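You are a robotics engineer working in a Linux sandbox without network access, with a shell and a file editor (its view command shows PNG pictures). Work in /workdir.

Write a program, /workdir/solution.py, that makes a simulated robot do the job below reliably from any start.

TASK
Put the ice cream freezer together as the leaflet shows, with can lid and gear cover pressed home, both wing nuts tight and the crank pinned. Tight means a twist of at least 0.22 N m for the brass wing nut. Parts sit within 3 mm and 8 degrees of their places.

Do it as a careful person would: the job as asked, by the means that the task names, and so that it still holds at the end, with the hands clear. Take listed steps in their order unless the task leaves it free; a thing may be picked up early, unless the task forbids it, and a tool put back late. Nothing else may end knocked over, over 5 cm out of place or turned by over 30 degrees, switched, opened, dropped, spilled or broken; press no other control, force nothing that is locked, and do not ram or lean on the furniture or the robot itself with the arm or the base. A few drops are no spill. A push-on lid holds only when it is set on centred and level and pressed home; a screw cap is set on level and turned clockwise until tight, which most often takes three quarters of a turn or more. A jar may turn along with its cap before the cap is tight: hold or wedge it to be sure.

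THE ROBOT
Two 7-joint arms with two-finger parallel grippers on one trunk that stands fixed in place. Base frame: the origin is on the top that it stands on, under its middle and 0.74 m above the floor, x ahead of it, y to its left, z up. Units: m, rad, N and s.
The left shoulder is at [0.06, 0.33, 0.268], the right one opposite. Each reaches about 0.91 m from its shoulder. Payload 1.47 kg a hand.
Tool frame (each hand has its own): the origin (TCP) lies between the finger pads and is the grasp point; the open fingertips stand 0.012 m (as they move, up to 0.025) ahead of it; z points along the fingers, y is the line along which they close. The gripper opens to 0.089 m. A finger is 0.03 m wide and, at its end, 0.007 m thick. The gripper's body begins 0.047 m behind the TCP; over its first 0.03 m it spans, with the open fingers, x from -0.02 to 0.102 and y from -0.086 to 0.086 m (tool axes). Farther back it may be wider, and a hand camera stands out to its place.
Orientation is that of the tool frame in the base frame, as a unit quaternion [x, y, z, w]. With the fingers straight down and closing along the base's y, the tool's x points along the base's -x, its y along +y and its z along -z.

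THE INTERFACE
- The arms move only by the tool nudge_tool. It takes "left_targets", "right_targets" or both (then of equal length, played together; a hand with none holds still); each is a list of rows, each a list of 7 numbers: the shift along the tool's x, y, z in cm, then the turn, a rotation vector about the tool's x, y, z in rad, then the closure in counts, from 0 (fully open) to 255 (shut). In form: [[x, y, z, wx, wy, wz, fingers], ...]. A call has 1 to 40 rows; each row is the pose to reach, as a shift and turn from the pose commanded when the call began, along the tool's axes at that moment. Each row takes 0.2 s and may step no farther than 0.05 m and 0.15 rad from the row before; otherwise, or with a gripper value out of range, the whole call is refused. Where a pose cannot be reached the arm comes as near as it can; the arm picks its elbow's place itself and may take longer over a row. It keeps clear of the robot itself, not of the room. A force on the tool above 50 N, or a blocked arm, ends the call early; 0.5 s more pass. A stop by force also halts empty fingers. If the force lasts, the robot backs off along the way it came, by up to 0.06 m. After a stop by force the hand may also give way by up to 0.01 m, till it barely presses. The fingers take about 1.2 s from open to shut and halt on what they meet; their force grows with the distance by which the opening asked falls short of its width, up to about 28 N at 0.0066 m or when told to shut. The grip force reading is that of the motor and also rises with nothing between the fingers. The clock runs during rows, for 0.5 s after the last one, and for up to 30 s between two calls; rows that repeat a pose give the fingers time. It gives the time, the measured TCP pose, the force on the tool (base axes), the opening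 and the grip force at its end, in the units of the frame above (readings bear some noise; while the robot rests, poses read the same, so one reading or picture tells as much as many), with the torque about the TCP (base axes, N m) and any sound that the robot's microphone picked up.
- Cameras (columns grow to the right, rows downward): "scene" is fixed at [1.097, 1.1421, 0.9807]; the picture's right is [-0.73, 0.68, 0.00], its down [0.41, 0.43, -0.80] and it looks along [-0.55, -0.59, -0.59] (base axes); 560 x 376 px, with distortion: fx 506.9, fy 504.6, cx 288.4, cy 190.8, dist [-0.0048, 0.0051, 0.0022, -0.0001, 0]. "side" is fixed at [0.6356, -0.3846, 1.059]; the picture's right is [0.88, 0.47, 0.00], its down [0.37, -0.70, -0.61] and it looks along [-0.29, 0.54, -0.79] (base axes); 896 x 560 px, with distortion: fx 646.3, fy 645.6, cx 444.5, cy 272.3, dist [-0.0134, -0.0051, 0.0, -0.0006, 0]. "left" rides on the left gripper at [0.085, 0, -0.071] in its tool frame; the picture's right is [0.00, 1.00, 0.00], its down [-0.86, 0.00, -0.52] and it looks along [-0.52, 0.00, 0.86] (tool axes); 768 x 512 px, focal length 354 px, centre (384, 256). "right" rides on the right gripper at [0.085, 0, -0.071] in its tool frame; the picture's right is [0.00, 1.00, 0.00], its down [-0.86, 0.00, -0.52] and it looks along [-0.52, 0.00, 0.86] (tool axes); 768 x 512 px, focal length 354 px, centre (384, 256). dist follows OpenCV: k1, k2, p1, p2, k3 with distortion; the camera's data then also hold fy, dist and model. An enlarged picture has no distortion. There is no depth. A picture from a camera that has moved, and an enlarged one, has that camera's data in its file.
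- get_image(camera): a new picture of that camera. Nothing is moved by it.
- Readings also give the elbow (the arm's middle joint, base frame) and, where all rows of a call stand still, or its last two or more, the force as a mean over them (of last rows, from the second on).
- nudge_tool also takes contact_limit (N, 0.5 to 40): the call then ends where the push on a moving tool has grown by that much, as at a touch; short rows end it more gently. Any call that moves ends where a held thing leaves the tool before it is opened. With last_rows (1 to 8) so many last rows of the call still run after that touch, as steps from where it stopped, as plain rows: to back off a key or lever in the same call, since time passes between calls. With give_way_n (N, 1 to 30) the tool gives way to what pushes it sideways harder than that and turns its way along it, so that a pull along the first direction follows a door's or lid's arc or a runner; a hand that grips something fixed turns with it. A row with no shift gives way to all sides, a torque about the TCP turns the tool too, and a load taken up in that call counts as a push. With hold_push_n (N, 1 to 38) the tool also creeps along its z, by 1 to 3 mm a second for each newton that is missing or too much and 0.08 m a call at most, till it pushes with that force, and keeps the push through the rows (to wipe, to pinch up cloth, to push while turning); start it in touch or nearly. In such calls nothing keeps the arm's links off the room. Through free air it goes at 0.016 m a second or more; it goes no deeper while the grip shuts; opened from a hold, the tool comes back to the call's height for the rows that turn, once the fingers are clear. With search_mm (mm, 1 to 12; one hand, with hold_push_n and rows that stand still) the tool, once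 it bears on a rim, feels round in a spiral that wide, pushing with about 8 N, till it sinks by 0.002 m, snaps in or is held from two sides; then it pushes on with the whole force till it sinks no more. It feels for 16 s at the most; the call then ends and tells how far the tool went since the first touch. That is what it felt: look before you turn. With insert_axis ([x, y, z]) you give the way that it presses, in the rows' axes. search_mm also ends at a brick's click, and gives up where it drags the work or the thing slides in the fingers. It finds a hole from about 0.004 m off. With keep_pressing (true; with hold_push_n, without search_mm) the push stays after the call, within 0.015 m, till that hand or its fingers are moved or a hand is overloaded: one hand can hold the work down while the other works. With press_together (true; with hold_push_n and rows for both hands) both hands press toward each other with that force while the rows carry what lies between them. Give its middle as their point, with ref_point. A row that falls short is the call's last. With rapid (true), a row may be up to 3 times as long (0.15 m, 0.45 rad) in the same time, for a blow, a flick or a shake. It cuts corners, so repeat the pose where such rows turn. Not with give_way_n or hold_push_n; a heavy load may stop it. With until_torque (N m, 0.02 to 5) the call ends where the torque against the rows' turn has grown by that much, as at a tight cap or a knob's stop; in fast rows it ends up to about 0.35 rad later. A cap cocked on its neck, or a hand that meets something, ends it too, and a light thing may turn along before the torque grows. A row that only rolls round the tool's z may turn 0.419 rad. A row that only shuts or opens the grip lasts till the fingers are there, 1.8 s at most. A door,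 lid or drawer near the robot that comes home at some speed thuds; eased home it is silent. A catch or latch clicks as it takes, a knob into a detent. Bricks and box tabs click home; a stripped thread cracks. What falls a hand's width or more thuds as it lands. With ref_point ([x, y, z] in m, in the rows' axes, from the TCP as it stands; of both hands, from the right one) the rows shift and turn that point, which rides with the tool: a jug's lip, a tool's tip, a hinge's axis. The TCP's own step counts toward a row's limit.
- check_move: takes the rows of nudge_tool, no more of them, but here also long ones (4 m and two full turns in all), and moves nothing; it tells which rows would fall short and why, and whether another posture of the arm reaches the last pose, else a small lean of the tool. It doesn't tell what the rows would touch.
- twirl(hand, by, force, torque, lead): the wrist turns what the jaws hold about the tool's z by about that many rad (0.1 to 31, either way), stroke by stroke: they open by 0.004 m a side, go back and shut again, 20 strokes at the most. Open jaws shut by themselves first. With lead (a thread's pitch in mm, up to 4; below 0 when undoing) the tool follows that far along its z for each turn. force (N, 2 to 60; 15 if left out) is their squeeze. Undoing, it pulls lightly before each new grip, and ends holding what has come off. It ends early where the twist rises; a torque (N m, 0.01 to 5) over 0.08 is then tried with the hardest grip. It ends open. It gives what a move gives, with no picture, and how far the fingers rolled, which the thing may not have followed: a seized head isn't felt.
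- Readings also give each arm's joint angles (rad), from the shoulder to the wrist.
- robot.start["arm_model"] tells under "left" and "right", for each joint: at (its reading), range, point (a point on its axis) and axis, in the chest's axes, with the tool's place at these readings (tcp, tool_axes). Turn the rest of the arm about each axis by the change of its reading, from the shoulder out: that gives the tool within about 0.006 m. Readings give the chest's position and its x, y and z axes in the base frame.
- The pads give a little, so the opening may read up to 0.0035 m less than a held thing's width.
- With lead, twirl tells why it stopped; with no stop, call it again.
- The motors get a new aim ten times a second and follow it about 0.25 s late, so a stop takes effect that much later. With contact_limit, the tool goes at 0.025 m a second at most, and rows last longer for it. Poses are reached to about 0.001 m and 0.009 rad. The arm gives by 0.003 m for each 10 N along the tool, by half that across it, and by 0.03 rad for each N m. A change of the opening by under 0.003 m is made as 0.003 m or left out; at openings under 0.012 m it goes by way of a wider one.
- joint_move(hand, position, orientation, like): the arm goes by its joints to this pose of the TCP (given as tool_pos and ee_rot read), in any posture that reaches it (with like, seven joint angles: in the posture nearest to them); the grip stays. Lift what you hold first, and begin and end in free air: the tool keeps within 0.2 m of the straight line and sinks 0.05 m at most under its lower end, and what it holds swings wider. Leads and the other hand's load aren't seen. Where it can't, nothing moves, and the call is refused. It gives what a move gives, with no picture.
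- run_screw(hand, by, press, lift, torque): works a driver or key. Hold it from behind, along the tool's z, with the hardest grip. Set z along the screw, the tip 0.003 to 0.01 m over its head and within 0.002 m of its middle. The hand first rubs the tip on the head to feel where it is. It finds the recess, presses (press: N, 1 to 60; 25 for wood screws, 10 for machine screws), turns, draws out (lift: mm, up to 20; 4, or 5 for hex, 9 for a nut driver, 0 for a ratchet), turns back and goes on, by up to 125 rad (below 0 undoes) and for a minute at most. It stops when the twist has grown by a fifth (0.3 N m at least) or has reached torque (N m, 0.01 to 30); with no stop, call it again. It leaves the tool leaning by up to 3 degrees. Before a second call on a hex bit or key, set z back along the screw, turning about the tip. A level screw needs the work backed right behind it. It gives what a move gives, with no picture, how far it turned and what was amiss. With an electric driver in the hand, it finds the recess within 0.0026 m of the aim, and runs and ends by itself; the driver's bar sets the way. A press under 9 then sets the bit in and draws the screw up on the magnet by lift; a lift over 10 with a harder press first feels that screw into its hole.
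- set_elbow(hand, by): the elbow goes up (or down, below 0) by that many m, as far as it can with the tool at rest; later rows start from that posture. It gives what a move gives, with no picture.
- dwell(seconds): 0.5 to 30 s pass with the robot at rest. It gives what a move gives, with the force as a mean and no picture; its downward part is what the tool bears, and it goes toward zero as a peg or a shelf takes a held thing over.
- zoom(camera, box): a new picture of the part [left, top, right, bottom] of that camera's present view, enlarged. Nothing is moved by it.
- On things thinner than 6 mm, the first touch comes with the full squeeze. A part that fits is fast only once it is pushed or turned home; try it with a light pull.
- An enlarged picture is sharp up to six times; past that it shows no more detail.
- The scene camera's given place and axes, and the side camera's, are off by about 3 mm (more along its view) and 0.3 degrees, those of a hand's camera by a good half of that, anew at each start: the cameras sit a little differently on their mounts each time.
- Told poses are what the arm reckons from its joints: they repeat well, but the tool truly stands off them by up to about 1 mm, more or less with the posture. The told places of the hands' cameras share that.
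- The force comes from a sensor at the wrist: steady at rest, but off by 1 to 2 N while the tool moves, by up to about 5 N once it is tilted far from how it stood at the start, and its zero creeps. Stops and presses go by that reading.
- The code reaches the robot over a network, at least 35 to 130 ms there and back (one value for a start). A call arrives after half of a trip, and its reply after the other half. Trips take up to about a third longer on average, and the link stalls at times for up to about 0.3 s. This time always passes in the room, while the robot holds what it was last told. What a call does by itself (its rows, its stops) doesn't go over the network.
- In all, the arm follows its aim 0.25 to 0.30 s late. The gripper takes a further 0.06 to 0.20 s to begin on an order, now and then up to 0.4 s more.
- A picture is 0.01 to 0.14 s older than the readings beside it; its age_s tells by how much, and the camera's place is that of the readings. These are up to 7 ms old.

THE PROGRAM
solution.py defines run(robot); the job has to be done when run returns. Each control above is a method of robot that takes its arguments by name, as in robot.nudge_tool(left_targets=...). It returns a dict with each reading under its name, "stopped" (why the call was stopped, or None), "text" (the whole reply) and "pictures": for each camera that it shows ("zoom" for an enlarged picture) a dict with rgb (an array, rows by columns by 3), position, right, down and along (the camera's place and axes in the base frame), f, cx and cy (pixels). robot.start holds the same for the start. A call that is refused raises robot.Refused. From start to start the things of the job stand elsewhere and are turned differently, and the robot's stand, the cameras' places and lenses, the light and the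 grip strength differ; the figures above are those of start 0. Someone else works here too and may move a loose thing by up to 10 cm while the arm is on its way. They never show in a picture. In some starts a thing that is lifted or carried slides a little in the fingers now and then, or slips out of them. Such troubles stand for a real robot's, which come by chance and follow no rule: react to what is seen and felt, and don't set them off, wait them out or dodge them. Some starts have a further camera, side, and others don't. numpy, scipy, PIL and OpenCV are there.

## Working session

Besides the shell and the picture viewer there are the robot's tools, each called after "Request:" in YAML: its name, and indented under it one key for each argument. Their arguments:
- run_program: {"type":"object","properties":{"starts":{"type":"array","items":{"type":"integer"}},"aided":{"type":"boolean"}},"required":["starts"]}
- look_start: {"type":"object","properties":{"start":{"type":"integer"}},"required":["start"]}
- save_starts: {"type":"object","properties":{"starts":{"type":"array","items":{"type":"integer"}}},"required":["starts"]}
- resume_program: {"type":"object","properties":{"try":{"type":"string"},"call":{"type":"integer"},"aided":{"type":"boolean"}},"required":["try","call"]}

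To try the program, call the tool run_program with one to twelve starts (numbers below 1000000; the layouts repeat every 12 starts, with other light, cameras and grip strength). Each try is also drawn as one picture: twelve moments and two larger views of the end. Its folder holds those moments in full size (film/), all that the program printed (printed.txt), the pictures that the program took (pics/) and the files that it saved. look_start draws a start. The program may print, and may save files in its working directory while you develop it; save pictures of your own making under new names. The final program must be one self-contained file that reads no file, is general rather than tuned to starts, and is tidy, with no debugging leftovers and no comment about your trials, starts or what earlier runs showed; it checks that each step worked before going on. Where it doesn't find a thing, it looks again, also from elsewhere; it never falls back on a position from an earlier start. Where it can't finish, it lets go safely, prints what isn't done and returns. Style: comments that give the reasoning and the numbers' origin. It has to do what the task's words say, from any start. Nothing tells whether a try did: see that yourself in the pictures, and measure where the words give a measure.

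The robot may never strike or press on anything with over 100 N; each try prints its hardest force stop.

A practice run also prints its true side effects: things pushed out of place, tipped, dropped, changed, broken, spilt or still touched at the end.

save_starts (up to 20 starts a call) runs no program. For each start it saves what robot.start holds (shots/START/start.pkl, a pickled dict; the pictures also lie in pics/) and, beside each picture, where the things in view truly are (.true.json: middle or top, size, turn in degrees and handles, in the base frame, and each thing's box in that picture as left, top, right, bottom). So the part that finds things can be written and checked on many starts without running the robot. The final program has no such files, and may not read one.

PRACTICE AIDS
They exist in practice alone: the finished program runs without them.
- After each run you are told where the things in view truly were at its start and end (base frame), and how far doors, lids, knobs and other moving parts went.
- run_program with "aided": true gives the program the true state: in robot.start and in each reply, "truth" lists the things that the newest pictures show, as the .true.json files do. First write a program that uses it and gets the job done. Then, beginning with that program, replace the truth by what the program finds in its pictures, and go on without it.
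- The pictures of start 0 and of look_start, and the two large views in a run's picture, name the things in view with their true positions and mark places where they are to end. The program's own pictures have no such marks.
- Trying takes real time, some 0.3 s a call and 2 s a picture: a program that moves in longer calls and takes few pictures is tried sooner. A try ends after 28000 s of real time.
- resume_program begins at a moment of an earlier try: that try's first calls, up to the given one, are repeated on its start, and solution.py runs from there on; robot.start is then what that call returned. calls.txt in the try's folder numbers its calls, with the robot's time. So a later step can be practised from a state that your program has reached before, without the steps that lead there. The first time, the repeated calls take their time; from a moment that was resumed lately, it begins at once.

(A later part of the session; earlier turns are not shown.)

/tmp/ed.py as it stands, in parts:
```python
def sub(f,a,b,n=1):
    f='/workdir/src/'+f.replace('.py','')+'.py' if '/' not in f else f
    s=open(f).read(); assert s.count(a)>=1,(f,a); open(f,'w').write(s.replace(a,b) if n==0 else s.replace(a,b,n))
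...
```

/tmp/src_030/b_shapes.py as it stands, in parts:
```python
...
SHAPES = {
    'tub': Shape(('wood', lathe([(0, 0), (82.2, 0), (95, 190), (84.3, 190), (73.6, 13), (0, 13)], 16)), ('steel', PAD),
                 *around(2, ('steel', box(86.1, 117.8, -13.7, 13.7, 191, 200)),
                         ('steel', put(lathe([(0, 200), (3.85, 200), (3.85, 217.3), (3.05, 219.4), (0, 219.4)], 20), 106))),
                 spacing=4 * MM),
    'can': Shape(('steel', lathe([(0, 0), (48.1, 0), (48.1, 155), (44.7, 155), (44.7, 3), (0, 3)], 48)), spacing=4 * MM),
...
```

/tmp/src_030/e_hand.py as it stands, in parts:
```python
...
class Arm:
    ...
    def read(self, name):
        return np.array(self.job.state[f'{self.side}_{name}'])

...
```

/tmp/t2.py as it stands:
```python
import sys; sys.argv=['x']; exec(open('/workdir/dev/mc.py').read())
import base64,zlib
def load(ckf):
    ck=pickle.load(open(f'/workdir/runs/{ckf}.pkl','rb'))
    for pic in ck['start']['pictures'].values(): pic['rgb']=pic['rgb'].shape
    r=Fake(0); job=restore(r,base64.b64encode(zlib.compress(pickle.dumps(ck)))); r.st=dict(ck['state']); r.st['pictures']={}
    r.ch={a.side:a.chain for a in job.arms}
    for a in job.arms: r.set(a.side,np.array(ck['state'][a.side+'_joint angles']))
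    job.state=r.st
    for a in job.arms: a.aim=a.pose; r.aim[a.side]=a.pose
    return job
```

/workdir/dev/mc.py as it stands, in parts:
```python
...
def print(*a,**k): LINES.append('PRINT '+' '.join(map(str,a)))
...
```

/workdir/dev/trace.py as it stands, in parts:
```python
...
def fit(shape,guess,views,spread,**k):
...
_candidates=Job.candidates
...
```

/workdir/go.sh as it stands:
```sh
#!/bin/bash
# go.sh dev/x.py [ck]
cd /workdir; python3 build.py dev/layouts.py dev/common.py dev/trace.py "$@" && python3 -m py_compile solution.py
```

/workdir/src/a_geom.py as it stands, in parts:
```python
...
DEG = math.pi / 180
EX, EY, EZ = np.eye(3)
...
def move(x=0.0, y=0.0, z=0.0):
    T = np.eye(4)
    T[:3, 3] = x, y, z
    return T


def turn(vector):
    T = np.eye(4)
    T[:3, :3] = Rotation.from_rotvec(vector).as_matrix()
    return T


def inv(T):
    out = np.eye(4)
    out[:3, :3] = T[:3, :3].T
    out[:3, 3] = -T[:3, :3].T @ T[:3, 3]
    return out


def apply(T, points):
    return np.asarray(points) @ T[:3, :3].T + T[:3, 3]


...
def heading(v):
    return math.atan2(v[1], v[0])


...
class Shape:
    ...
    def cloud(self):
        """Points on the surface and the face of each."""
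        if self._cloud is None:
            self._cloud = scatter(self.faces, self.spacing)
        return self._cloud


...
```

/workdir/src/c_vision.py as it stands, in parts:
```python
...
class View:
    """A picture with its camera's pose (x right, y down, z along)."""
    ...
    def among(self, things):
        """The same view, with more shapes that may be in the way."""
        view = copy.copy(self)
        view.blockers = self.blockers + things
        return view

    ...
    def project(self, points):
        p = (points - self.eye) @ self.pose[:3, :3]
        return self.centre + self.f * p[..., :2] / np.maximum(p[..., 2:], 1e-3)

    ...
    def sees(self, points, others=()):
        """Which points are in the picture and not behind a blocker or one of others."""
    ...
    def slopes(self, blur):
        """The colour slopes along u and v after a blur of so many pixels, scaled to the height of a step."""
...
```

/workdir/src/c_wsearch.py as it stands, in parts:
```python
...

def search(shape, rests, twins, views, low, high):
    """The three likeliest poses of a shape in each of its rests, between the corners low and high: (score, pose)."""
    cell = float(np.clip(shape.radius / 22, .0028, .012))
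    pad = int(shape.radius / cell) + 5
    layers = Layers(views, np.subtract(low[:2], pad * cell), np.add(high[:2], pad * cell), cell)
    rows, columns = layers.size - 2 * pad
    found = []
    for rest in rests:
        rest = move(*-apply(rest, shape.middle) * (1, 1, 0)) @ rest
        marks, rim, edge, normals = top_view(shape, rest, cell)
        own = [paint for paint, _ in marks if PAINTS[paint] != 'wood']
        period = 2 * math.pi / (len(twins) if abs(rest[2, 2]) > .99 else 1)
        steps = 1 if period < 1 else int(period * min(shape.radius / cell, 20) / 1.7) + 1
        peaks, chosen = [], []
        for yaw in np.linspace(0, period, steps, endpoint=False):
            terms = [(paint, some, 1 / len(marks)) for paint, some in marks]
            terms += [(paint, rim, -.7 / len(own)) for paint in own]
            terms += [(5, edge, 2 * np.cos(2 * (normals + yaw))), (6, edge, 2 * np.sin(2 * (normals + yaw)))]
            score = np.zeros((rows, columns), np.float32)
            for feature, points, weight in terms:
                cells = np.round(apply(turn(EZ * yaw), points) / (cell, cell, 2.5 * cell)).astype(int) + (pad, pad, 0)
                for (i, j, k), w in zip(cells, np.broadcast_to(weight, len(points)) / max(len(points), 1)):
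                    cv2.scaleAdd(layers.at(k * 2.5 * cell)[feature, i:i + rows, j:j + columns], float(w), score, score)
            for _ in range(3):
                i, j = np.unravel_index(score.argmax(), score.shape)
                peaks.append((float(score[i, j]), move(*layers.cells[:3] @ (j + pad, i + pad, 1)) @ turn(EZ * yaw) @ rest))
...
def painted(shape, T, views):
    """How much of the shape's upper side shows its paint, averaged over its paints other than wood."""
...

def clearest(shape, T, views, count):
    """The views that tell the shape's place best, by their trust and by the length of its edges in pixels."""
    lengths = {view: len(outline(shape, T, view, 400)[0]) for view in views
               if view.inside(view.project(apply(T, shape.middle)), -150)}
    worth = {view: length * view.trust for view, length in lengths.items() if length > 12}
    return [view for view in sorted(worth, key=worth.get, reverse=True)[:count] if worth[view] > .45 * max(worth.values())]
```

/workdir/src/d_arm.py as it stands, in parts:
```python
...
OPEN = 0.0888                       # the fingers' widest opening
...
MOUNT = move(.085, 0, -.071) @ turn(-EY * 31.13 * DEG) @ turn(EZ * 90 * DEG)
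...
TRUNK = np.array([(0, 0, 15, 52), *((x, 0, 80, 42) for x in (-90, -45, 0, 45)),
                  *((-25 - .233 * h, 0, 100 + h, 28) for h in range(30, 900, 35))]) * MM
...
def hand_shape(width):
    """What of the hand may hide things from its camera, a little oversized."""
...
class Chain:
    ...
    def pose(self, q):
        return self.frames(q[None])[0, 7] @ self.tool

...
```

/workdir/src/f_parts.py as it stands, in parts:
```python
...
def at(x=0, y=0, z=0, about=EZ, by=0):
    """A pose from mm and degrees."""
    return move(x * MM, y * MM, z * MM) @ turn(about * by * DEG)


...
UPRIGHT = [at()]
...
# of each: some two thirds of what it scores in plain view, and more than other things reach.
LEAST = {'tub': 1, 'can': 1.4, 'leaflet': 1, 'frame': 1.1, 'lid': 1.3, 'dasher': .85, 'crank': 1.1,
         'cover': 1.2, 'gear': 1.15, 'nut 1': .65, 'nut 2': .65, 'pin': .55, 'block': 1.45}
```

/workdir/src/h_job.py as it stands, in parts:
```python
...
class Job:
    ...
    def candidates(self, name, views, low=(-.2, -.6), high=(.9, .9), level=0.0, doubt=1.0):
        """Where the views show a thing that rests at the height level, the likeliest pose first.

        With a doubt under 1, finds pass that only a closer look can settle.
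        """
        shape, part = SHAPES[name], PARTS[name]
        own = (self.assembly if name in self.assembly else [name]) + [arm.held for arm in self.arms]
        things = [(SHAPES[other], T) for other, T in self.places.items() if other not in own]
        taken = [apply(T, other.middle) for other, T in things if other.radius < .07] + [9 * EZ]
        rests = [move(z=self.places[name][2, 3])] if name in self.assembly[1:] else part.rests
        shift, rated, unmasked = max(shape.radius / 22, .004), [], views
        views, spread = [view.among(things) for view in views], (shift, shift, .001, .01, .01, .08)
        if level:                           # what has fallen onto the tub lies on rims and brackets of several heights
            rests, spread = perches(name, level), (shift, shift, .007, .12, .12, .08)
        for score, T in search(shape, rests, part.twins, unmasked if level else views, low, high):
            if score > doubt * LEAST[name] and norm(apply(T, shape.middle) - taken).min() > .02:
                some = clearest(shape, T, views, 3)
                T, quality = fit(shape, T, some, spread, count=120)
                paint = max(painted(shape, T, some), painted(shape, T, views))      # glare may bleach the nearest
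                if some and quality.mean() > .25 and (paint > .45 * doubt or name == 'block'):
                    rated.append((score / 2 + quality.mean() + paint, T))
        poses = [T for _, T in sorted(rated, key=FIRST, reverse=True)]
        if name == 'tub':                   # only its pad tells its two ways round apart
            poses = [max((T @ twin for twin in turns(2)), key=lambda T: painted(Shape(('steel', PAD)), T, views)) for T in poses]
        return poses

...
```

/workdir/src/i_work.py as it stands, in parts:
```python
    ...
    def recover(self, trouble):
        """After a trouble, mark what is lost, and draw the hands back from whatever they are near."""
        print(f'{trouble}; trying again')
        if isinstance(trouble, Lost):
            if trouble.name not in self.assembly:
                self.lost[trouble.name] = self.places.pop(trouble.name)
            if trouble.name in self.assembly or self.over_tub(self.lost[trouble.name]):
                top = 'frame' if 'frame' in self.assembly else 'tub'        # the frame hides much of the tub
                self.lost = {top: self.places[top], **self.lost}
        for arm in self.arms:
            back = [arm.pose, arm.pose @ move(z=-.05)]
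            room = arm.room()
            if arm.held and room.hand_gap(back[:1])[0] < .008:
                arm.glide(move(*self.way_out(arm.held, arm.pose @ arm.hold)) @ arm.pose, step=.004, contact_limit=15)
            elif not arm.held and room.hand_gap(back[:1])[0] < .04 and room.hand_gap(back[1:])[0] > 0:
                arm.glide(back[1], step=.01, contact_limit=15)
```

```bash
cd /workdir && cat > /tmp/t3.py <<'E'
exec(open('/tmp/t2.py').read())
import glob
for f in sorted(glob.glob('/workdir/runs/03[14]_*/ck_survey.pkl')):
    ck=pickle.load(open(f,'rb')); P=ck['job']['places']; ah=ck['job']['ahead']; side=np.cross(EZ,ah)
    L=P['leaflet']; c=apply(L,SHAPES['leaflet'].middle); feet=np.array([(.06,.33,0),(.06,-.33,0)])
    say(f.split('/')[3],'table %.0f'%(heading(ah)/DEG),'leaflet yaw %.0f'%((heading(L[:3,0])-heading(ah))/DEG),'ahead of foot %.3f'%(c@ah-(feet@ah).min()),'side %.3f'%(c@side-feet[0]@side),'tub ahead of wall %.3f'%(P['tub'][:3,3]@ah-ck['job']['wall'][0][1]),'foot to wall %.3f'%((feet@ah).min()-ck['job']['wall'][0][1]))
E
python3 /tmp/t3.py; cat dev/det.py
```

```text
031_start36 table -0 leaflet yaw -5 ahead of foot -0.104 side 0.292 tub ahead of wall 0.428 foot to wall 0.218
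031_start37 table 0 leaflet yaw -4 ahead of foot -0.178 side 0.264 tub ahead of wall 0.518 foot to wall 0.288
031_start40 table -3 leaflet yaw -3 ahead of foot -0.156 side 0.286 tub ahead of wall 0.476 foot to wall 0.261
031_start41 table -2 leaflet yaw -2 ahead of foot -0.163 side 0.271 tub ahead of wall 0.483 foot to wall 0.264
031_start42 table -50 leaflet yaw 5 ahead of foot 0.008 side 0.334 tub ahead of wall 0.538 foot to wall 0.105
031_start43 table 0 leaflet yaw -7 ahead of foot -0.074 side 0.365 tub ahead of wall 0.408 foot to wall 0.195
031_start44 table -3 leaflet yaw 16 ahead of foot -0.146 side 0.282 tub ahead of wall 0.516 foot to wall 0.294
031_start45 table -42 leaflet yaw -3 ahead of foot 0.002 side 0.445 tub ahead of wall 0.510 foot to wall 0.103
031_start46 table -0 leaflet yaw -4 ahead of foot -0.164 side 0.259 tub ahead of wall 0.501 foot to wall 0.273
031_start47 table -4 leaflet yaw 6 ahead of foot -0.161 side 0.321 tub ahead of wall 0.503 foot to wall 0.276
034_start48 table 0 leaflet yaw -5 ahead of foot -0.096 side 0.295 tub ahead of wall 0.432 foot to wall 0.212
034_start49 table 0 leaflet yaw -4 ahead of foot -0.180 side 0.268 tub ahead of wall 0.520 foot to wall 0.291
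034_start50 table 1 leaflet yaw -20 ahead of foot -0.094 side 0.339 tub ahead of wall 0.498 foot to wall 0.257
034_start51 table -4 leaflet yaw 7 ahead of foot -0.141 side 0.294 tub ahead of wall 0.504 foot to wall 0.258
034_start52 table -3 leaflet yaw -3 ahead of foot -0.158 side 0.289 tub ahead of wall 0.476 foot to wall 0.267
034_start53 table -2 leaflet yaw -3 ahead of foot -0.157 side 0.276 tub ahead of wall 0.478 foot to wall 0.262
034_start54 table -50 leaflet yaw 5 ahead of foot 0.008 side 0.336 tub ahead of wall 0.539 foot to wall 0.105
034_start55 table -0 leaflet yaw -7 ahead of foot -0.073 side 0.368 tub ahead of wall 0.411 foot to wall 0.192
034_start56 table -3 leaflet yaw 16 ahead of foot -0.147 side 0.282 tub ahead of wall 0.515 foot to wall 0.295
034_start57 table -42 leaflet yaw -3 ahead of foot -0.235 side -0.017 tub ahead of wall 0.750 foot to wall 0.343
import sys,os,resource
os.chdir('/tmp'); __name__='offline'
exec(open('/workdir/solution.py').read()); exec(open('/workdir/dev/fake.py').read())
def load(run):
    a,b=(pickle.load(open(f'{run}/survey{k}.pkl','rb')) for k in(1,2))
    return [unpack(v) for v in a['views']],[unpack(v) for v in b['views']],a['places'],b['places']
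def err(name,T,U):
    P=SHAPES[name].cloud()[0][::7]
    return cKDTree(apply(U,SHAPES[name].cloud()[0])).query(apply(T,P))[0].mean()*1e3
if sys.argv[0].endswith('det.py'):
  for n in map(int,sys.argv[1:]):
    v1,v2,p1,p2=load(f'/workdir/runs/010_start{n}')
    for v in v1:
        if v.size[0]!=768: v.trust=.2
    job=Job(Fake(n%12)); out=f'{n} views {len(v1)} {len(v2)}:'; L={k:ortho(T) for k,T in LAYOUTS[n%12].items()}; t=time.process_time()
    def report():
        o=''
        for name in LEAST:
            if name not in job.places: o+=f' {name} NO'; continue
            e=min([err(name,job.places[name],L[k]) for k in L if k[:3]==name[:3]] or [-1])
            if e>3.5 and name!='tub' or e>3.5 and len(views)==len(v1): o+=f' {name} %.0fmm'%e
        return o+' %.0fs'%(time.process_time()-t)
    views=v1
    for name in LEAST: _detect(job,name,views)
    out+=report()
    views=[v.among([(SHAPES['tub'],job.places['tub'])]) for v in v1]+v2; job.places={'tub':p2['tub']}
    for name in list(LEAST)[1:]: _detect(job,name,views)
    print(out,'|',report(),'mem',resource.getrusage(0).ru_maxrss>>10,flush=True)
```

```bash
cd /workdir && ls runs/034_start57/pics | head -40; cat runs/034_start57/pics/$(ls runs/034_start57/pics | grep json | head -1); cat dev/fake.py | head -60; cat dev/common.py; sed -n 1,200p src/a_geom.py
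```

```text
000_left.json
000_left.png
000_right.json
000_right.png
000_scene.json
000_scene.png
000_side.json
000_side.png
001_zoom.json
001_zoom.png
002_zoom.json
002_zoom.png
003_zoom.json
003_zoom.png
004_zoom.json
004_zoom.png
005_zoom.json
005_zoom.png
006_zoom.json
006_zoom.png
007_zoom.json
007_zoom.png
008_zoom.json
008_zoom.png
009_zoom.json
009_zoom.png
010_zoom.json
010_zoom.png
011_zoom.json
011_zoom.png
012_zoom.json
012_zoom.png
013_left.json
013_left.png
014_right.json
014_right.png
016_right.json
016_right.png
019_right.json
019_right.png
{"position": [0.337, 0.4778, 0.4098], "right": [-0.001, 1.0, -0.0026], "down": [0.8568, 0.0022, 0.5156], "along": [0.5156, -0.0017, -0.8568], "f": 353.5, "cx": 384.0, "cy": 256.0, "age_s": 0.051}import pickle
class Fake:
    class Refused(Exception): pass
    def __init__(s,n):
        s.start=pickle.load(open(f'/workdir/shots/{n}/start.pkl','rb')); s.st=dict(s.start); s.ch={k:Chain(s.start,k) for k in('left','right')}; s.t=0; s.calls=0
        s.aim={k:s.ch[k].pose(np.array(s.st[k+'_joint angles'])) for k in s.ch}
        for k in s.ch: s.set(k,np.array(s.st[k+'_joint angles']))
        s.start=dict(s.st)
    def set(s,h,q):
        T=s.ch[h].pose(q); s.st=dict(s.st); s.st[h+'_joint angles']=q; s.st[h+'_tool_pos']=T[:3,3]; s.st[h+'_ee_rot']=Rotation.from_matrix(T[:3,:3]).as_quat(); s.st['time_s']=s.t; s.st['stopped']=None; s.st['text']=''; s.calls+=1
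    def joint_move(s,hand,position,orientation,like):
        s.t+=.8+1.1*np.abs(np.array(like)-s.st[hand+'_joint angles']).max(); s.set(hand,np.array(like)); s.aim[hand]=s.ch[hand].pose(np.array(like)); return s.st
    def nudge_tool(s,**k):
        for h in s.ch:
            rows=k.get(h+'_targets')
            if not rows: continue
            q=np.array(s.st[h+'_joint angles'])
            for r in rows:
                T=s.aim[h]@move(*np.array(r[:3])/100)@turn(r[3:6]); Q,ok=s.ch[h].solve(T,q[None],10); q=Q[0]; s.t+=.2
                if not ok[0]: print('FAKE: row not reached',h,q)
            s.aim[h]=T; s.t+=.5; s.set(h,q); s.st[h+'_width']=float(np.interp(rows[-1][6],(0,64,128,169,201,255),(OPEN,.0668,.0439,.03,.0187,0)))
        return s.st
    def get_image(s,camera): s.t+=2; return {'text':'','pictures':{camera:s.start['pictures'][camera]}}
    def zoom(s,camera,box): s.t+=2; return {'text':'','pictures':{'zoom':s.start['pictures'][camera]}}
    def dwell(s,seconds): s.t+=seconds; return s.st
def true_places(truth):
    P={}
    for t in truth:
        n=t['name']; c=np.array(t['centre']); Y=turn(EZ*t['yaw']*DEG); base=move(c[0],c[1],0)
        if n=='ice cream tub': P['tub']=base@Y@turn(-EZ*90*DEG)
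        elif n=='gear frame': P['frame']=base@Y@turn(-EZ*90*DEG)@move(y=-.053)
        elif n=='ice cream dasher': P['dasher']=move(*c)@Y@turn(EY*90*DEG)@turn(EZ*45*DEG)@move(z=-.103)
        elif n=='freezer crank': P['crank']=move(*c)@Y@turn(-EZ*90*DEG)@turn(EY*90*DEG)@move(y=-.0297,z=.040)
        elif n=='brass wing nut': P['nut 2' if 'nut 1' in P else 'nut 1']=move(*c)@Y@turn(EX*90*DEG)@move(z=-.012)
        elif n=='leaflet': P['leaflet']=base@Y@turn(-EZ*90*DEG)@move(x=.0965)
        else:
            k={'cream can':'can','cream can lid':'lid','bevel gear':'gear','gear cover':'cover','crank pin':'pin','pin block':'block'}.get(n)
            if k: P[k]=base@Y
    return P
import json, pickle, time, os
np.set_printoptions(precision=3,suppress=True,linewidth=170)
def ortho(T):
    T=np.array(T,float); T[:3,:3]=Rotation.from_matrix(T[:3,:3]).as_matrix(); return T
def layout_of(start):
    t=true_places(start['truth'])
    return min(LAYOUTS,key=lambda s:sum(norm(np.array(LAYOUTS[s][k])[:2,3]-t[k][:2,3]) for k in t if k[:3]!='nut' and k not in('leaflet','block')))
def aid(job,s=None):
    s=layout_of(job.robot.start) if s is None else s
    job.places={k:ortho(T) for k,T in LAYOUTS[s].items()}
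    job.take_stock()
    return s
def skey(s): return next((n for n,x in SHAPES.items() if x is s),None) or next(w/1000 for w in range(90) if hand_shape(round(w/1000,3)) is s)
def pack(v): return dict(png=cv2.imencode('.jpg',v.rgb,[cv2.IMWRITE_JPEG_QUALITY,97,cv2.IMWRITE_JPEG_SAMPLING_FACTOR,cv2.IMWRITE_JPEG_SAMPLING_FACTOR_444])[1],pose=v.pose,f=v.f,centre=v.centre,robot=v.robot,trust=v.trust,blockers=[(skey(s),P) for s,P in v.blockers])
def unpack(d):
    v=View(dict(rgb=cv2.imdecode(d['png'],1),f=d['f'],cx=d['centre'][0]+.5,cy=d['centre'][1]+.5),d['pose']); v.robot=d['robot']; v.trust=d.get('trust',1.)
    v.blockers=[(SHAPES[k] if isinstance(k,str) else hand_shape(round(k,3)),P) for k,P in d['blockers']]; return v
import copy
import functools
import math
from collections import namedtuple
from dataclasses import dataclass, replace
from operator import itemgetter

import cv2
import numpy as np
from scipy.spatial import Delaunay, cKDTree
from scipy.spatial.transform import Rotation

MM = 1e-3
DEG = math.pi / 180
EX, EY, EZ = np.eye(3)
FIRST = itemgetter(0)


class Trouble(Exception):
    """A step did not come out as it should."""


class Gone(Trouble):
    """A thing is nowhere to be seen."""


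class Lost(Trouble):
    """A thing is not where it was thought to be."""

    def __init__(self, name):
        super().__init__(f'the {name} is not where it was')
        self.name = name


# ---------------------------------------------------------------------------
# Poses: 4 x 4 matrices, in m and rad
# ---------------------------------------------------------------------------

def move(x=0.0, y=0.0, z=0.0):
    T = np.eye(4)
    T[:3, 3] = x, y, z
    return T


def turn(vector):
    T = np.eye(4)
    T[:3, :3] = Rotation.from_rotvec(vector).as_matrix()
    return T


def inv(T):
    out = np.eye(4)
    out[:3, :3] = T[:3, :3].T
    out[:3, 3] = -T[:3, :3].T @ T[:3, 3]
    return out


def apply(T, points):
    return np.asarray(points) @ T[:3, :3].T + T[:3, 3]


def rotvec(T):
    return Rotation.from_matrix(T[:3, :3]).as_rotvec()


def norm(v):
    return np.linalg.norm(v, axis=-1)


def unit(v):
    return v / (norm(v)[..., None] + 1e-12)


def heading(v):
    return math.atan2(v[1], v[0])


def between(A, B, share):
    """The pose that share of the straight way from A to B."""
    T = A @ turn(rotvec(inv(A) @ B) * share)
    T[:3, 3] = A[:3, 3] + share * (B[:3, 3] - A[:3, 3])
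    return T


def line(poses, step, spin):
    """Poses on the straight ways through poses, at most step (m) and spin (rad) apart, without the first."""
    out = []
    for A, B in zip(poses, poses[1:]):
        count = int(max(norm(B[:3, 3] - A[:3, 3]) / step, norm(rotvec(inv(A) @ B)) / spin)) + 1
        out += [between(A, B, (k + 1) / count) for k in range(count)]
    return out


def displaced(T, step, pivot):
    """T shifted by step[:3] and turned by step[3:] about the point pivot."""
    return move(*(pivot + step[:3])) @ turn(step[3:]) @ move(*-pivot) @ T


# ---------------------------------------------------------------------------
# Shapes: triangle meshes, built from outlines in mm
# ---------------------------------------------------------------------------

def skin(rings):
    """Triangles that join each closed ring of corners to the next."""
    a, d = rings[:-1], rings[1:]
    b, c = np.roll(a, -1, 1), np.roll(d, -1, 1)
    faces = np.concatenate([np.stack([a, b, c], 2), np.stack([a, c, d], 2)]).reshape(-1, 3, 3)
    area = np.cross(faces[:, 1] - faces[:, 0], faces[:, 2] - faces[:, 0])
    outward = np.einsum('ij,ij', area, faces[:, 0]) > 0
    return faces[norm(area) > 1e-9][:, ::1 if outward else -1] * MM


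def lathe(profile, sides=40):
    """A closed (radius, z) outline swept round z."""
    r, z = np.array(list(profile) + [profile[0]], float).T
    a = (np.arange(sides) + .5) * 2 * math.pi / sides
    return skin(np.stack([np.outer(r, np.cos(a)), np.outer(r, np.sin(a)), np.outer(z, a * 0 + 1)], 2))


def rod(radius, z0, z1, sides=24):
    return lathe([(0, z0), (radius, z0), (radius, z1), (0, z1)], sides)


def prism(outline, z0, z1):
    """A convex (x, y) outline drawn out along z."""
    rim = np.array(outline, float)
    hub = rim * 0 + rim.mean(0)
    return skin(np.array([np.c_[xy, np.full(len(xy), z)] for xy, z in ((hub, z0), (rim, z0), (rim, z1), (hub, z1))]))


def box(x0, x1, y0, y1, z0, z1):
    return prism([(x0, y0), (x1, y0), (x1, y1), (x0, y1)], z0, z1)


def put(faces, x=0, y=0, z=0, about=EZ, by=0):
    """The faces turned by so many degrees, then shifted by so many mm."""
    return apply(move(x * MM, y * MM, z * MM) @ turn(about * by * DEG), faces)


def scatter(faces, spacing):
    """Points all over the faces, about spacing apart, and the face of each."""
    points, owners = [], []
    for k, face in enumerate(faces):
        # Rows fan out from the corner opposite the shortest side.
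        first = np.argmin(norm(np.roll(face, -1, 0) - np.roll(face, -2, 0)))
        a, b, c = np.roll(face, -first, 0)
        u = np.linspace(0, 1, int(max(norm(b - a), norm(c - a)) / spacing * 1.5) + 2)[:, None, None]
        v = np.linspace(0, 1, int(norm(c - b) / spacing * 1.5) + 2)[None, :, None]
        points.append((a + u * (b - a + v * (c - b))).reshape(-1, 3))
        owners.append(np.full(len(points[-1]), k))
    points, owners = np.concatenate(points), np.concatenate(owners)
    keep = np.unique(np.floor(points / spacing + .37).astype(int), axis=0, return_index=True)[1]
    return points[keep], owners[keep]


class Shape:
    """A rigid thing made of (colour, faces) pieces, with the edges a camera may see."""

    def __init__(self, *pieces, spacing=3 * MM):
        self.faces = np.concatenate([faces for _, faces in pieces])
        self.colours = np.concatenate([[colour] * len(faces) for colour, faces in pieces])
        self.normals = unit(np.cross(self.faces[:, 1] - self.faces[:, 0], self.faces[:, 2] - self.faces[:, 0]))
        self.corners = self.faces.reshape(-1, 3)
        self.middle = (self.corners.min(0) + self.corners.max(0)) / 2
        self.radius = norm(self.corners - self.middle).max()
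        self.spacing, self._cloud = spacing, None
        edges, first = [], 0
        for _, faces in pieces:
            sides = {}
            for k, face in enumerate(np.round(faces * 1e7).astype(int).tolist(), first):
                for i in range(3):
                    sides.setdefault(tuple(sorted((tuple(face[i]), tuple(face[i - 1])))), []).append((k, i))
            edges += [(*pair[0], pair[1][0]) for pair in sides.values() if len(pair) == 2]
            first += len(faces)
        k, i, other = np.array(edges).T
        bend = np.einsum('ij,ij->i', self.normals[k], self.normals[other])
        k, i, other, bend = (x[bend < .9999] for x in (k, i, other, bend))
        self.ends = np.stack([self.faces[k, i], self.faces[k, i - 1]], 1)
        self.sides = np.stack([self.normals[k], self.normals[other]], 1)
        self.sharp = bend < math.cos(32 * DEG)

    def cloud(self):
        """Points on the surface and the face of each."""
        if self._cloud is None:
            self._cloud = scatter(self.faces, self.spacing)
        return self._cloud


def hidden(points, eye, faces):
    """Which points lie behind a face, seen from eye (all in one frame)."""
    a, b, c = (faces[:, i] - eye for i in range(3))
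    volume = np.einsum('ij,ij->i', a, np.cross(b, c))
    front = volume < -1e-15
    rays = (points - eye).astype(np.float32)
    # Each ray as a mix of the three rays to a face's corners: all shares are
    # positive where it passes through the face, and their sum tells the depth.
    shares = [rays @ (np.cross(p[front], q[front]) / volume[front, None]).T.astype(np.float32)
              for p, q in ((b, c), (c, a), (a, b))]
    inside = (shares[0] > -1e-5) & (shares[1] > -1e-5) & (shares[2] > -1e-5)
    return (inside & (sum(shares) > 1 + .4 * MM / norm(rays)[:, None])).any(1)
```

```bash
cd /workdir && cat > dev/sv.py <<'E'
# offline: survey views from a run's saved pictures (robot masks only roughly)
exec(open('/tmp/t2.py').read())
import glob,json
def survey_views(run):
    ck=pickle.load(open(f'/workdir/runs/{run}/ck_survey.pkl','rb')); out=[]
    for f in sorted(glob.glob(f'/workdir/runs/{run}/pics/*.json')):
        k=int(os.path.basename(f).split('_')[0])
        if k==0 or k>ck['calls']: continue
        d=json.load(open(f)); d['rgb']=cv2.imread(f[:-4]+'png')[...,::-1].copy()
        if 'zoom' in f and d['position'][2]<.8: continue
        v=View(d); v.robot=TRUNK
        if 'zoom' in f: v.trust=.2
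        else: v.blockers=[(hand_shape(round(OPEN,3)),v.pose@inv(MOUNT))]
        out.append(v)
    return out,ck
E
cp /tmp/t2.py dev/load.py; sed -i "s#/tmp/t2.py#/workdir/dev/load.py#" dev/sv.py
cat > /tmp/t3.py <<'E'
exec(open('/workdir/dev/sv.py').read())
sh=SHAPES['leaflet']
for f in sorted(glob.glob('/workdir/runs/034_*'))+['x/031_start45','x/031_start42']:
    run=f.split('/')[-1]; views,ck=survey_views(run); P=ck['job']['places']
    if run[-2:] not in('54','57','45','42'): pass
    vs=[v.among([(SHAPES[n],P[n]) for n in('tub','can')]) for v in views]
    for score,T in search(sh,UPRIGHT,[at()],vs,(-.2,-.6),(.9,.9)):
        some=clearest(sh,T,vs,3); T,q=fit(sh,T,some,(.012,.012,.001,.01,.01,.08),count=120)
        pts,faces=sh.cloud(); k=np.flatnonzero((sh.normals[faces][:,0]>.5)); pts=apply(T,pts[k])
        busy=[]
        for v in some:
            px=np.round(v.project(pts[v.sees(pts,[(sh,T)])])).astype(int)
            if len(px)>30:
                du,dv=v.slopes(1); g=np.sqrt((du**2+dv**2).sum(-1)); busy.append((g[px[:,1],px[:,0]]>40).mean())
        say(run,(apply(T,sh.middle)*1e3).round(),'yaw %.0f score %.2f q %.2f paint %.2f'%(heading(T[:3,0])/DEG,score,q.mean() if len(q) else 0,max(painted(sh,T,some),painted(sh,T,vs))),np.round(busy,2))
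E
python3 /tmp/t3.py
```

```text
034_start48 [-39. 665. 133.] yaw -5 score 1.33 q 0.22 paint 0.85 [0.18 0.25]
034_start48 [608. -99. 133.] yaw 180 score 1.13 q 0.27 paint 1.00 [0.03 0.07 0.09]
034_start48 [605. 329. 132.] yaw 180 score 1.11 q 0.25 paint 0.99 [0.1  0.11 0.01]
034_start49 [ 557. -161.  132.] yaw -180 score 1.06 q 0.45 paint 1.00 [0.04 0.02]
034_start49 [555.  26. 133.] yaw -180 score 1.03 q 0.39 paint 1.00 [0.01 0.03 0.02]
034_start49 [553. 235. 133.] yaw -180 score 1.00 q 0.34 paint 1.00 [0.02 0.03 0.03]
034_start50 [-41. 676. 133.] yaw -20 score 1.31 q 0.26 paint 0.89 [0.14 0.24]
034_start50 [ 608. -255.  133.] yaw -180 score 1.06 q 0.43 paint 1.00 [0.03 0.05]
034_start50 [606. 323. 133.] yaw -180 score 1.04 q 0.31 paint 0.98 [0.05 0.04 0.05]
034_start51 [-59. 635. 133.] yaw 3 score 1.04 q 0.31 paint 0.90 [0.28 0.02 0.16]
034_start51 [605. -28. 132.] yaw 180 score 1.01 q 0.32 paint 1.00 [0.03 0.03 0.05]
034_start51 [606. 170. 132.] yaw 180 score 0.99 q 0.29 paint 1.00 [0.03 0.04]
034_start52 [608.  10. 133.] yaw 180 score 1.22 q 0.26 paint 1.00 [0.03 0.01 0.02]
034_start52 [ 608. -171.  133.] yaw 180 score 1.18 q 0.25 paint 1.00 [0.01 0.01 0.02]
034_start52 [-80. 626. 133.] yaw -7 score 1.18 q 0.15 paint 0.92 [0.1  0.19]
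034_start53 [-93. 609. 133.] yaw -4 score 1.26 q 0.54 paint 0.88 [0.28 0.11]
034_start53 [617. 138. 133.] yaw 180 score 1.10 q 0.34 paint 1.00 [0.09 0.1 ]
034_start53 [605. 250. 133.] yaw 180 score 1.08 q 0.18 paint 0.99 [0.09 0.08 0.13]
034_start54 [323. 537. 133.] yaw -45 score 1.31 q 0.65 paint 0.85 [0.25 0.26 0.33]
034_start54 [ 240. -544.  133.] yaw 135 score 1.09 q 0.51 paint 1.00 [0.05 0.04]
034_start54 [889. 661. 133.] yaw 45 score 1.03 q 0.55 paint 0.89 [0.09]
034_start55 [-15. 695. 133.] yaw -8 score 1.16 q 0.31 paint 0.89 [0.26 0.01 0.27]
034_start55 [-122. -539.  133.] yaw -38 score 1.11 q 0.15 paint 0.99 [0.02]
034_start55 [ 605. -234.  133.] yaw -180 score 1.07 q 0.31 paint 0.89 [0.]
034_start56 [-70. 622. 132.] yaw 13 score 1.06 q 0.32 paint 0.91 [0.23 0.01 0.16]
034_start56 [607.  90. 133.] yaw -179 score 1.02 q 0.10 paint 0.96 [0.01 0.01 0.01]
034_start56 [-11. 433. 133.] yaw 18 score 1.00 q 0.21 paint 0.87 [0.06 0.21 0.15]
034_start57 [359. 659. 133.] yaw -45 score 1.11 q 0.67 paint 0.86 [0.25 0.23 0.22]
034_start57 [ 579. -137.  133.] yaw 135 score 1.06 q 0.30 paint 0.99 [0.04 0.04]
034_start57 [836. 123. 133.] yaw 135 score 1.05 q 0.27 paint 0.91 [0.05 0.08]
031_start45 [364. 658. 133.] yaw -45 score 1.14 q 0.58 paint 0.89 [0.27 0.22 0.26]
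031_start45 [ 531. -183.  132.] yaw 135 score 1.10 q 0.29 paint 1.00 [0.04 0.01]
031_start45 [811.  92. 132.] yaw 135 score 1.08 q 0.22 paint 0.99 [0.04 0.05]
031_start42 [324. 538. 132.] yaw -45 score 1.14 q 0.58 paint 0.88 [0.21 0.09 0.28]
031_start42 [859.  75. 132.] yaw 135 score 1.14 q 0.52 paint 1.00 [0.   0.03 0.03]
031_start42 [691. -95. 132.] yaw 135 score 1.09 q 0.28 paint 0.99 [0.02 0.02]
```

```bash
cd /workdir && cp dev/ed.py /tmp/ed.py; cat /tmp/ed.py; python3 - <<'E'
exec(open('/tmp/ed.py').read())
sub('c_wsearch','''def search(shape, rests, twins, views, low, high):
    """The three likeliest poses of a shape in each of its rests, between the corners low and high: (score, pose)."""''',
'''def search(shape, rests, twins, views, low, high, facing):
    """The three likeliest poses of a shape in each of its rests, between the corners low and high: (score, pose).

    With a direction facing, only poses count whose x is within 30 degrees of it.
    """''')
sub('c_wsearch','''        for yaw in np.linspace(0, period, steps, endpoint=False):
''','''        for yaw in np.linspace(0, period, steps, endpoint=False):
            if facing is not None and math.cos(yaw - heading(facing)) < math.cos(30 * DEG):
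                continue
''')
sub('c_wsearch','''def clearest(''','''def printed(shape, T, views):
    """How well the shape's front shows print. That has sharp steps on over a sixth of it, bare boards on a twentieth."""
    points, faces = shape.cloud()
    points, shares = apply(T, points[shape.normals[faces, 0] > .5]), [0]
    for view in views:
        u, v = np.round(view.project(points[view.sees(points, [(shape, T)])])).astype(int).T
        if len(u) > 30:
            shares.append(np.mean(np.hypot(*map(norm, view.slopes(1)))[v, u] > 40))
    return 3.5 * max(shares)


def clearest(''')
sub('h_job','''        for score, T in search(shape, rests, part.twins, unmasked if level else views, low, high):''',
'''        # The leaflet faces the table as the tub does, and only its print tells it from the white wall.
        facing = self.places['tub'][:3, 0] if name == 'leaflet' and 'tub' in self.places else None
        check = printed if name == 'leaflet' else painted
        for score, T in search(shape, rests, part.twins, unmasked if level else views, low, high, facing):''')
sub('h_job','''paint = max(painted(shape, T, some), painted(shape, T, views))      # glare''','''paint = max(check(shape, T, some), check(shape, T, views))      # glare''')
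E
sed -i "s/'leaflet': 1,/'leaflet': .8,/" src/f_parts.py; ./go.sh; cat > /tmp/t3.py <<'E'
exec(open('/workdir/dev/sv.py').read())
sh=SHAPES['leaflet']
for f in sorted(glob.glob('/workdir/runs/03[14]_*')):
    run=f.split('/')[-1]; views,ck=survey_views(run); P=ck['job']['places']
    job=load(run+'/ck_survey'); job.places={n:P[n] for n in('tub','can')}; job.places['tub']=move(*P['tub'][:3,3])@turn(EZ*heading(job.ahead))
    t=time.process_time(); c=_candidates(job,'leaflet',views)
    say(run,(apply(P['leaflet'],sh.middle)*1e3).round(),[((apply(T,sh.middle)*1e3).round()[:2],round(printed(sh,T,views),2)) for T in c],'%.1fs'%(time.process_time()-t))
E
python3 /tmp/t3.py
```

```text
def sub(f,a,b,n=1):
    f='/workdir/src/'+f.replace('.py','')+'.py' if '/' not in f else f
    s=open(f).read(); assert s.count(a)>=1,(f,a); open(f,'w').write(s.replace(a,b) if n==0 else s.replace(a,b,n))
def span(f,a,b,new):
    f='/workdir/src/'+f.replace('.py','')+'.py' if '/' not in f else f
    s=open(f).read(); i=s.index(a); j=s.index(b,i) if b else len(s); open(f,'w').write(s[:i]+new+s[j:])
031_start36 [-44. 622. 133.] [(array([-45., 611.]), np.float64(1.6)), (array([-60., 439.]), np.float64(1.28)), (array([-28., 796.]), np.float64(0.91))] 2.0s
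031_start37 [-123.  593.  133.] [(array([-124.,  594.]), np.float64(0.88))] 1.5s
031_start40 [-83. 623. 134.] [(array([-82., 624.]), np.float64(1.03))] 1.5s
031_start41 [-91. 607. 135.] [(array([-90., 605.]), np.float64(1.07)), (array([609., 620.]), np.float64(0.74))] 1.9s
031_start42 [321. 538. 133.] [(array([324., 538.]), np.float64(1.18)), (array([225., 438.]), np.float64(1.21))] 1.9s
031_start43 [-14. 695. 133.] [(array([ -1., 817.]), np.float64(1.22))] 1.4s
031_start44 [-71. 619. 133.] [(array([-67., 621.]), np.float64(1.13))] 2.0s
031_start45 [361. 658. 133.] [(array([364., 658.]), np.float64(1.13)), (array([487., 776.]), np.float64(1.02))] 1.6s
031_start46 [-104.  589.  135.] [(array([602., -98.]), np.float64(1.13)), (array([-97., 584.]), np.float64(0.91))] 2.0s
031_start47 [-78. 661. 133.] [(array([-73., 659.]), np.float64(1.19)), (array([-77., 810.]), np.float64(1.21))] 1.8s
034_start48 [-43. 624. 133.] [] 1.8s
034_start49 [-124.  597.  133.] [(array([-129.,  596.]), np.float64(1.14))] 1.3s
034_start50 [-44. 668. 132.] [(array([-41., 676.]), np.float64(1.24)), (array([  7., 811.]), np.float64(0.97))] 1.6s
034_start51 [-62. 633. 134.] [(array([-59., 635.]), np.float64(1.75))] 2.0s
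034_start52 [-85. 626. 133.] [] 2.2s
034_start53 [-90. 610. 133.] [(array([-93., 609.]), np.float64(1.07))] 1.9s
034_start54 [323. 539. 133.] [(array([323., 537.]), np.float64(1.14)), (array([324., 895.]), np.float64(0.57))] 1.6s
034_start55 [-12. 698. 133.] [(array([-15., 695.]), np.float64(1.11))] 1.8s
034_start56 [-73. 618. 134.] [(array([-70., 622.]), np.float64(1.19))] 1.9s
034_start57 [-125.  476.  133.] [(array([359., 659.]), np.float64(1.11)), (array([258., 558.]), np.float64(1.02)), (array([749.,  37.]), np.float64(0.66))] 2.2s
```

```bash
cd /workdir && for s in 49 50 52 53 55 57; do echo "== $s"; sed -n '/INSTALL nut 1/,/INSTALL gear/p' runs/034_start$s/log.txt | grep -E "PLAN|PRINT|INSTALL|locate nut|jaws" | grep -vE "w=(5[56]|1[78])\." | sed -E 's/F \[.*w=/w=/; s/; trying again//; s/ +/ /g; s/fit#//; s/locate nut n=1//; s/\[ /[/g; s/ \]/]/g' | head -42 | cut -c1-100; done > /tmp/nuts.txt; wc -l /tmp/nuts.txt; sed -n 1,130p /tmp/nuts.txt
```

```text
258 /tmp/nuts.txt
== 49
#### INSTALL nut 1
PLAN nut 1 cost 11.9 left grip 40 stop [350. 74. 9.] 68.8s
348 t=643.1 jaws l [268. 339.9 308.6] w=59.1 
 153  q=[0.72] d= [-0.26 -0.57 -0.01] r= [-0.29 -0.25 -3.44]
 154  q=[0.69] d= [-0.01 -0.36 -0.05] r= [-0.03 -0.07 0.17]
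357 t=654.4 jaws l [410.1 230.6 28.5] w=48.1 
367 t=667.0 jaws l [339.2 80.8 28.3] w=59.7 
 159  q=[0.38] d= [-0.77 -1.88 -0.27] r= [0.05 0.05 -0.09]
 160  q=[0.76] d= [-1.25 -1.58 -0.81] r= [14.14 -8.67 -0.11]
PLAN nut 1 cost 9.0 right grip 15 stop [339. 78. 0.] 5.6s
374 t=682.7 jaws r [459. -560.4 455.6] w=59.1 
 161  q=[0.76] d= [0.29 0.13 -0.4] r= [-0.14 -0.13 0.29]
 162  q=[0.74] d= [0.05 -0.06 -0.14] r= [-0.07 -0.05 -0.11]
383 t=693.9 jaws r [329.3 84.3 24.1] w=46.7 
PRINT the nut 1 is not where it was
390 t=706.2 jaws r [360.3 71.7 270.2] w=88.8 
PLAN nut 1 cost 14.4 right grip 10 stop [340. 30. 9.] 59.6s
404 t=753.7 jaws r [317.5 -48.2 81.9] w=59.9 
 167  q=[0.88] d= [0.08 -0.11 0.1] r= [-0.17 -0.02 0.23]
 168  q=[0.91] d= [0.04 -0.09 0.17] r= [-0.17 -0.04 -0.02]
412 t=762.8 jaws r [330. 13.8 26.2] w=48.1 
421 t=778.3 jaws r [329.8 24.6 30.5] w=59.1 
 173  q=[0.62] d= [-1.39 3.19 -0.13] r= [-0.03 0.09 -1.74]
PLAN nut 1 cost 9.5 right grip 44 stop [329. 28. 0.] 6.3s
426 t=789.2 jaws r [304.1 10.1 93.9] w=59.1 
 174  q=[0.77] d= [0.24 -0.79 -0.25] r= [0.11 -0.04 1.67]
 175  q=[0.76] d= [0.06 -0.13 0.06] r= [-0.1 0.08 0.15]
435 t=799.4 jaws r [324.3 24.3 32.7] w=15.7 stopped in row 1 (right hand): the held thing left the t
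436 t=800.2 jaws r [324.4 24.2 32.7] w=15.7 
437 t=801.6 jaws r [324.2 24.1 32.6] w=59.1 
PRINT the fingers miss the nut 1
PLAN nut 1 cost 10.6 left grip 43 stop [329. 27. 0.] 6.1s
441 t=817.4 jaws l [282.2 754.8 398.2] w=59.7 
 176  q=[0.17] d= [7.78 5.97 0.34] r= [0.06 0.03 -1.51]
 177  q=[0.27] d= [6.54 4.68 3.19] r= [-14.08 14.57 1.59]
PRINT the nut 1 is not where it was
447 t=827.4 jaws l [304.4 50.8 271.] w=88.8 
PLAN nut 1 cost 10.1 right grip 27 stop [333. 36. 0.] 5.2s
459 t=851.3 jaws r [458.8 -560.4 456.] w=59.1 
 180  q=[0.8] d= [0.33 0.16 -0.23] r= [-0.16 0.01 -0.52]
 181  q=[0.77] d= [-0.09 -0.04 0.05] r= [-0.04 -0.08 -0.09]
468 t=863.1 jaws r [323. 40.5 24.4] w=46.7 
== 50
#### INSTALL nut 1
PLAN nut 1 cost 9.1 right grip 27 stop [486. 191. 0.] 4.9s
243 t=400.3 jaws r [457.9 -560.1 455.8] w=59.9 
 57  q=[0.45] d= [0.76 1.32 -0.05] r= [0.03 0.11 -3.54]
 58  q=[0.72] d= [0.98 1.54 0.41] r= [-10.9 -12.22 -3.46]
PRINT the nut 1 lies otherwise than was thought
PLAN nut 1 cost 8.3 left grip 43 stop [487. 192. 0.] 4.7s
251 t=416.8 jaws l [283. 760.6 378.9] w=59.1 
 59  q=[0.72] d= [-0.4 0.26 -0.2] r= [-0.08 -0.06 -0.46]
 60  q=[0.74] d= [-0.01 -0.26 -0.31] r= [0.04 -0.1 0.05]
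260 t=429.8 jaws l [490.7 196.3 31.9] w=47.9 
271 t=446.6 jaws l [487. 175.2 27.4] w=59.6 
 65  q=[0.67] d= [0.08 4.91 0.06] r= [0.22 0.1 0.28]
PLAN nut 1 cost 5.1 right grip 0 stop False 1.2s
278 t=458.1 jaws r [458.6 -560.1 455.9] w=33.9 
 66  q=[0.77] d= [0.16 -0.41 -0.17] r= [0.02 -0.14 0.13]
 67  q=[0.79] d= [-0.27 -0.2 0.04] r= [0.01 0.4 0.25]
 88  q=[0.66] d= [-0.01 0.3 0.08] r= [0.03 0.2 0.07]
#### INSTALL nut 2
PLAN nut 2 cost 12.2 right grip 4 stop [427. 142. 9.] 42.8s
414 t=716.3 jaws r [190.1 225.8 308.1] w=59.1 
 89  q=[0.86] d= [0.97 0.68 -0.08] r= [-0.07 -0.11 -2.41]
 90  q=[0.82] d= [0.12 -0.39 0.18] r= [-0.18 -0.14 0.35]
423 t=727.8 jaws r [417. 130.4 24.5] w=47.9 
435 t=744.4 jaws r [426.9 120.3 24.9] w=59.1 
 95  q=[0.52] d= [2.92 0.5 0.08] r= [-0.05 0.02 0.18]
 96  q=[0.82] d= [2.82 0.5 -0.28] r= [1.12 16.15 0.21]
PLAN nut 2 cost 8.7 right grip 15 stop [429. 131. 0.] 4.3s
440 t=753.3 jaws r [426.9 120.2 94.8] w=59.1 
 97  q=[0.78] d= [0.49 0.31 -0.46] r= [-0.53 0.22 0.02]
 98  q=[0.79] d= [-0.13 0.05 -0.17] r= [-0.37 0.04 0.07]
450 t=768.9 jaws r [437. 123.8 37.1] w=59.6 
PRINT the fingers miss the nut 2
PLAN nut 2 cost 9.7 left grip 15 stop [430. 131. 0.] 4.3s
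454 t=782.3 jaws l [282.8 760.9 378.6] w=59.6 
 99  q=[0.11] d= [0.15 13.59 0.11] r= [-0.02 0.06 -1.23]
 100  q=[0.13] d= [1.57 4.36 0.58] r= [-13.4 39.1 3.17]
PRINT the nut 2 is not where it was
462 t=795.2 jaws l [405.2 156.9 268.9] w=88.5 
PLAN nut 2 cost 7.4 right grip 0 stop False 1.4s
478 t=820.8 jaws r [459. -559.3 455.5] w=33.6 
 103  q=[0.76] d= [0.25 0.44 -0.04] r= [0.31 0.06 0.02]
== 52
#### INSTALL nut 1
PLAN nut 1 cost 12.4 left grip 27 stop [463. 360. 0.] 3.1s
220 t=398.0 jaws l [256. 256.3 309.3] w=59.2 
 49  q=[0.44] d= [-1.03 -0.51 -0.08] r= [-0.02 -0.13 -1.45]
 50  q=[0.79] d= [-0.78 -0.18 -0.63] r= [11.6 11.17 -0.97]
PRINT the nut 1 lies otherwise than was thought
PLAN nut 1 cost 13.3 left grip 39 stop [463. 372. 9.] 50.3s
229 t=447.6 jaws l [456.4 352.4 144.2] w=59.2 
 51  q=[0.87] d= [-0.04 0.04 -0.19] r= [0.12 0.08 -0.12]
 52  q=[0.84] d= [0.2 0.26 -0.45] r= [0.22 -0.08 0.27]
237 t=457.6 jaws l [462. 359.6 28.1] w=48.0 
247 t=471.0 jaws l [462. 358.5 28.] w=59.5 
 57  q=[0.73] d= [-2.8 -0.13 0.1] r= [0.06 0.01 -0.36]
PLAN nut 1 cost 11.1 left grip 3 stop [460. 360. 0.] 3.8s
252 t=479.8 jaws l [461.6 391.6 89.2] w=59.5 
 58  q=[0.38] d= [-0.07 -0.16 0.01] r= [0.06 -0.02 0.47]
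 59  q=[0.8] d= [-0.02 0.23 -0.6] r= [0.32 -16.25 0.21]
PRINT the nut 1 lies otherwise than was thought
PLAN nut 1 cost 15.3 left grip 35 stop [454. 370. 9.] 8.0s
257 t=493.1 jaws l [459.8 348.4 94.1] w=59.5 
 60  q=[0.88] d= [0.13 -0.15 -0.13] r= [-0.16 -0.13 -0.14]
 61  q=[0.86] d= [-0.02 0.26 -0.17] r= [-0.1 -0.16 -0.04]
265 t=503.2 jaws l [459.7 351.3 28.1] w=46.8 
275 t=515.9 jaws l [464. 352.2 28.4] w=59.2 
 66  q=[0.91] d= [0.76 -0.19 0.22] r= [-0.03 0.09 -0.29]
PLAN nut 1 cost 11.8 left grip 27 stop [461. 360. 0.] 3.4s
280 t=524.3 jaws l [448.9 377.5 91.7] w=59.2 
 67  q=[0.76] d= [-0.14 0. -0.25] r= [0.02 0.24 -0.16]
 68  q=[0.76] d= [-0.03 0.09 -0.01] r= [0.05 0.11 -0.05]
288 t=534.6 jaws l [470.6 350.9 33.8] w=29.5 
289 t=537.1 jaws l [471.9 350.6 35.2] w=59.5 
PRINT the fingers miss the nut 1
PLAN nut 1 cost 11.3 left grip 32 stop [460. 360. 0.] 3.2s
291 t=544.0 jaws l [467.3 349.9 75.2] w=59.5 
 69  q=[0.1] d= [-5.62 0.9 0.] r= [0. 0.01 -2.78]
 70  q=[0.15] d= [-6.3 1.51 1.47] r= [-5. -4.19 -9.24]
PRINT the nut 1 is not where it was
298 t=557.9 jaws l [486.1 333.6 265.9] w=88.3 
PLAN nut 1 cost 12.4 left grip 27 stop [454. 353. 0.] 3.0s
308 t=575.3 jaws l [491.7 322. 96.4] w=59.5 
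 73  q=[0.81] d= [-0.23 0.11 -0.58] r= [0.24 -0.17 -0.36]
 74  q=[0.78] d= [0.08 0.1 -0.31] r= [0.05 0.03 0.05]
== 53
```

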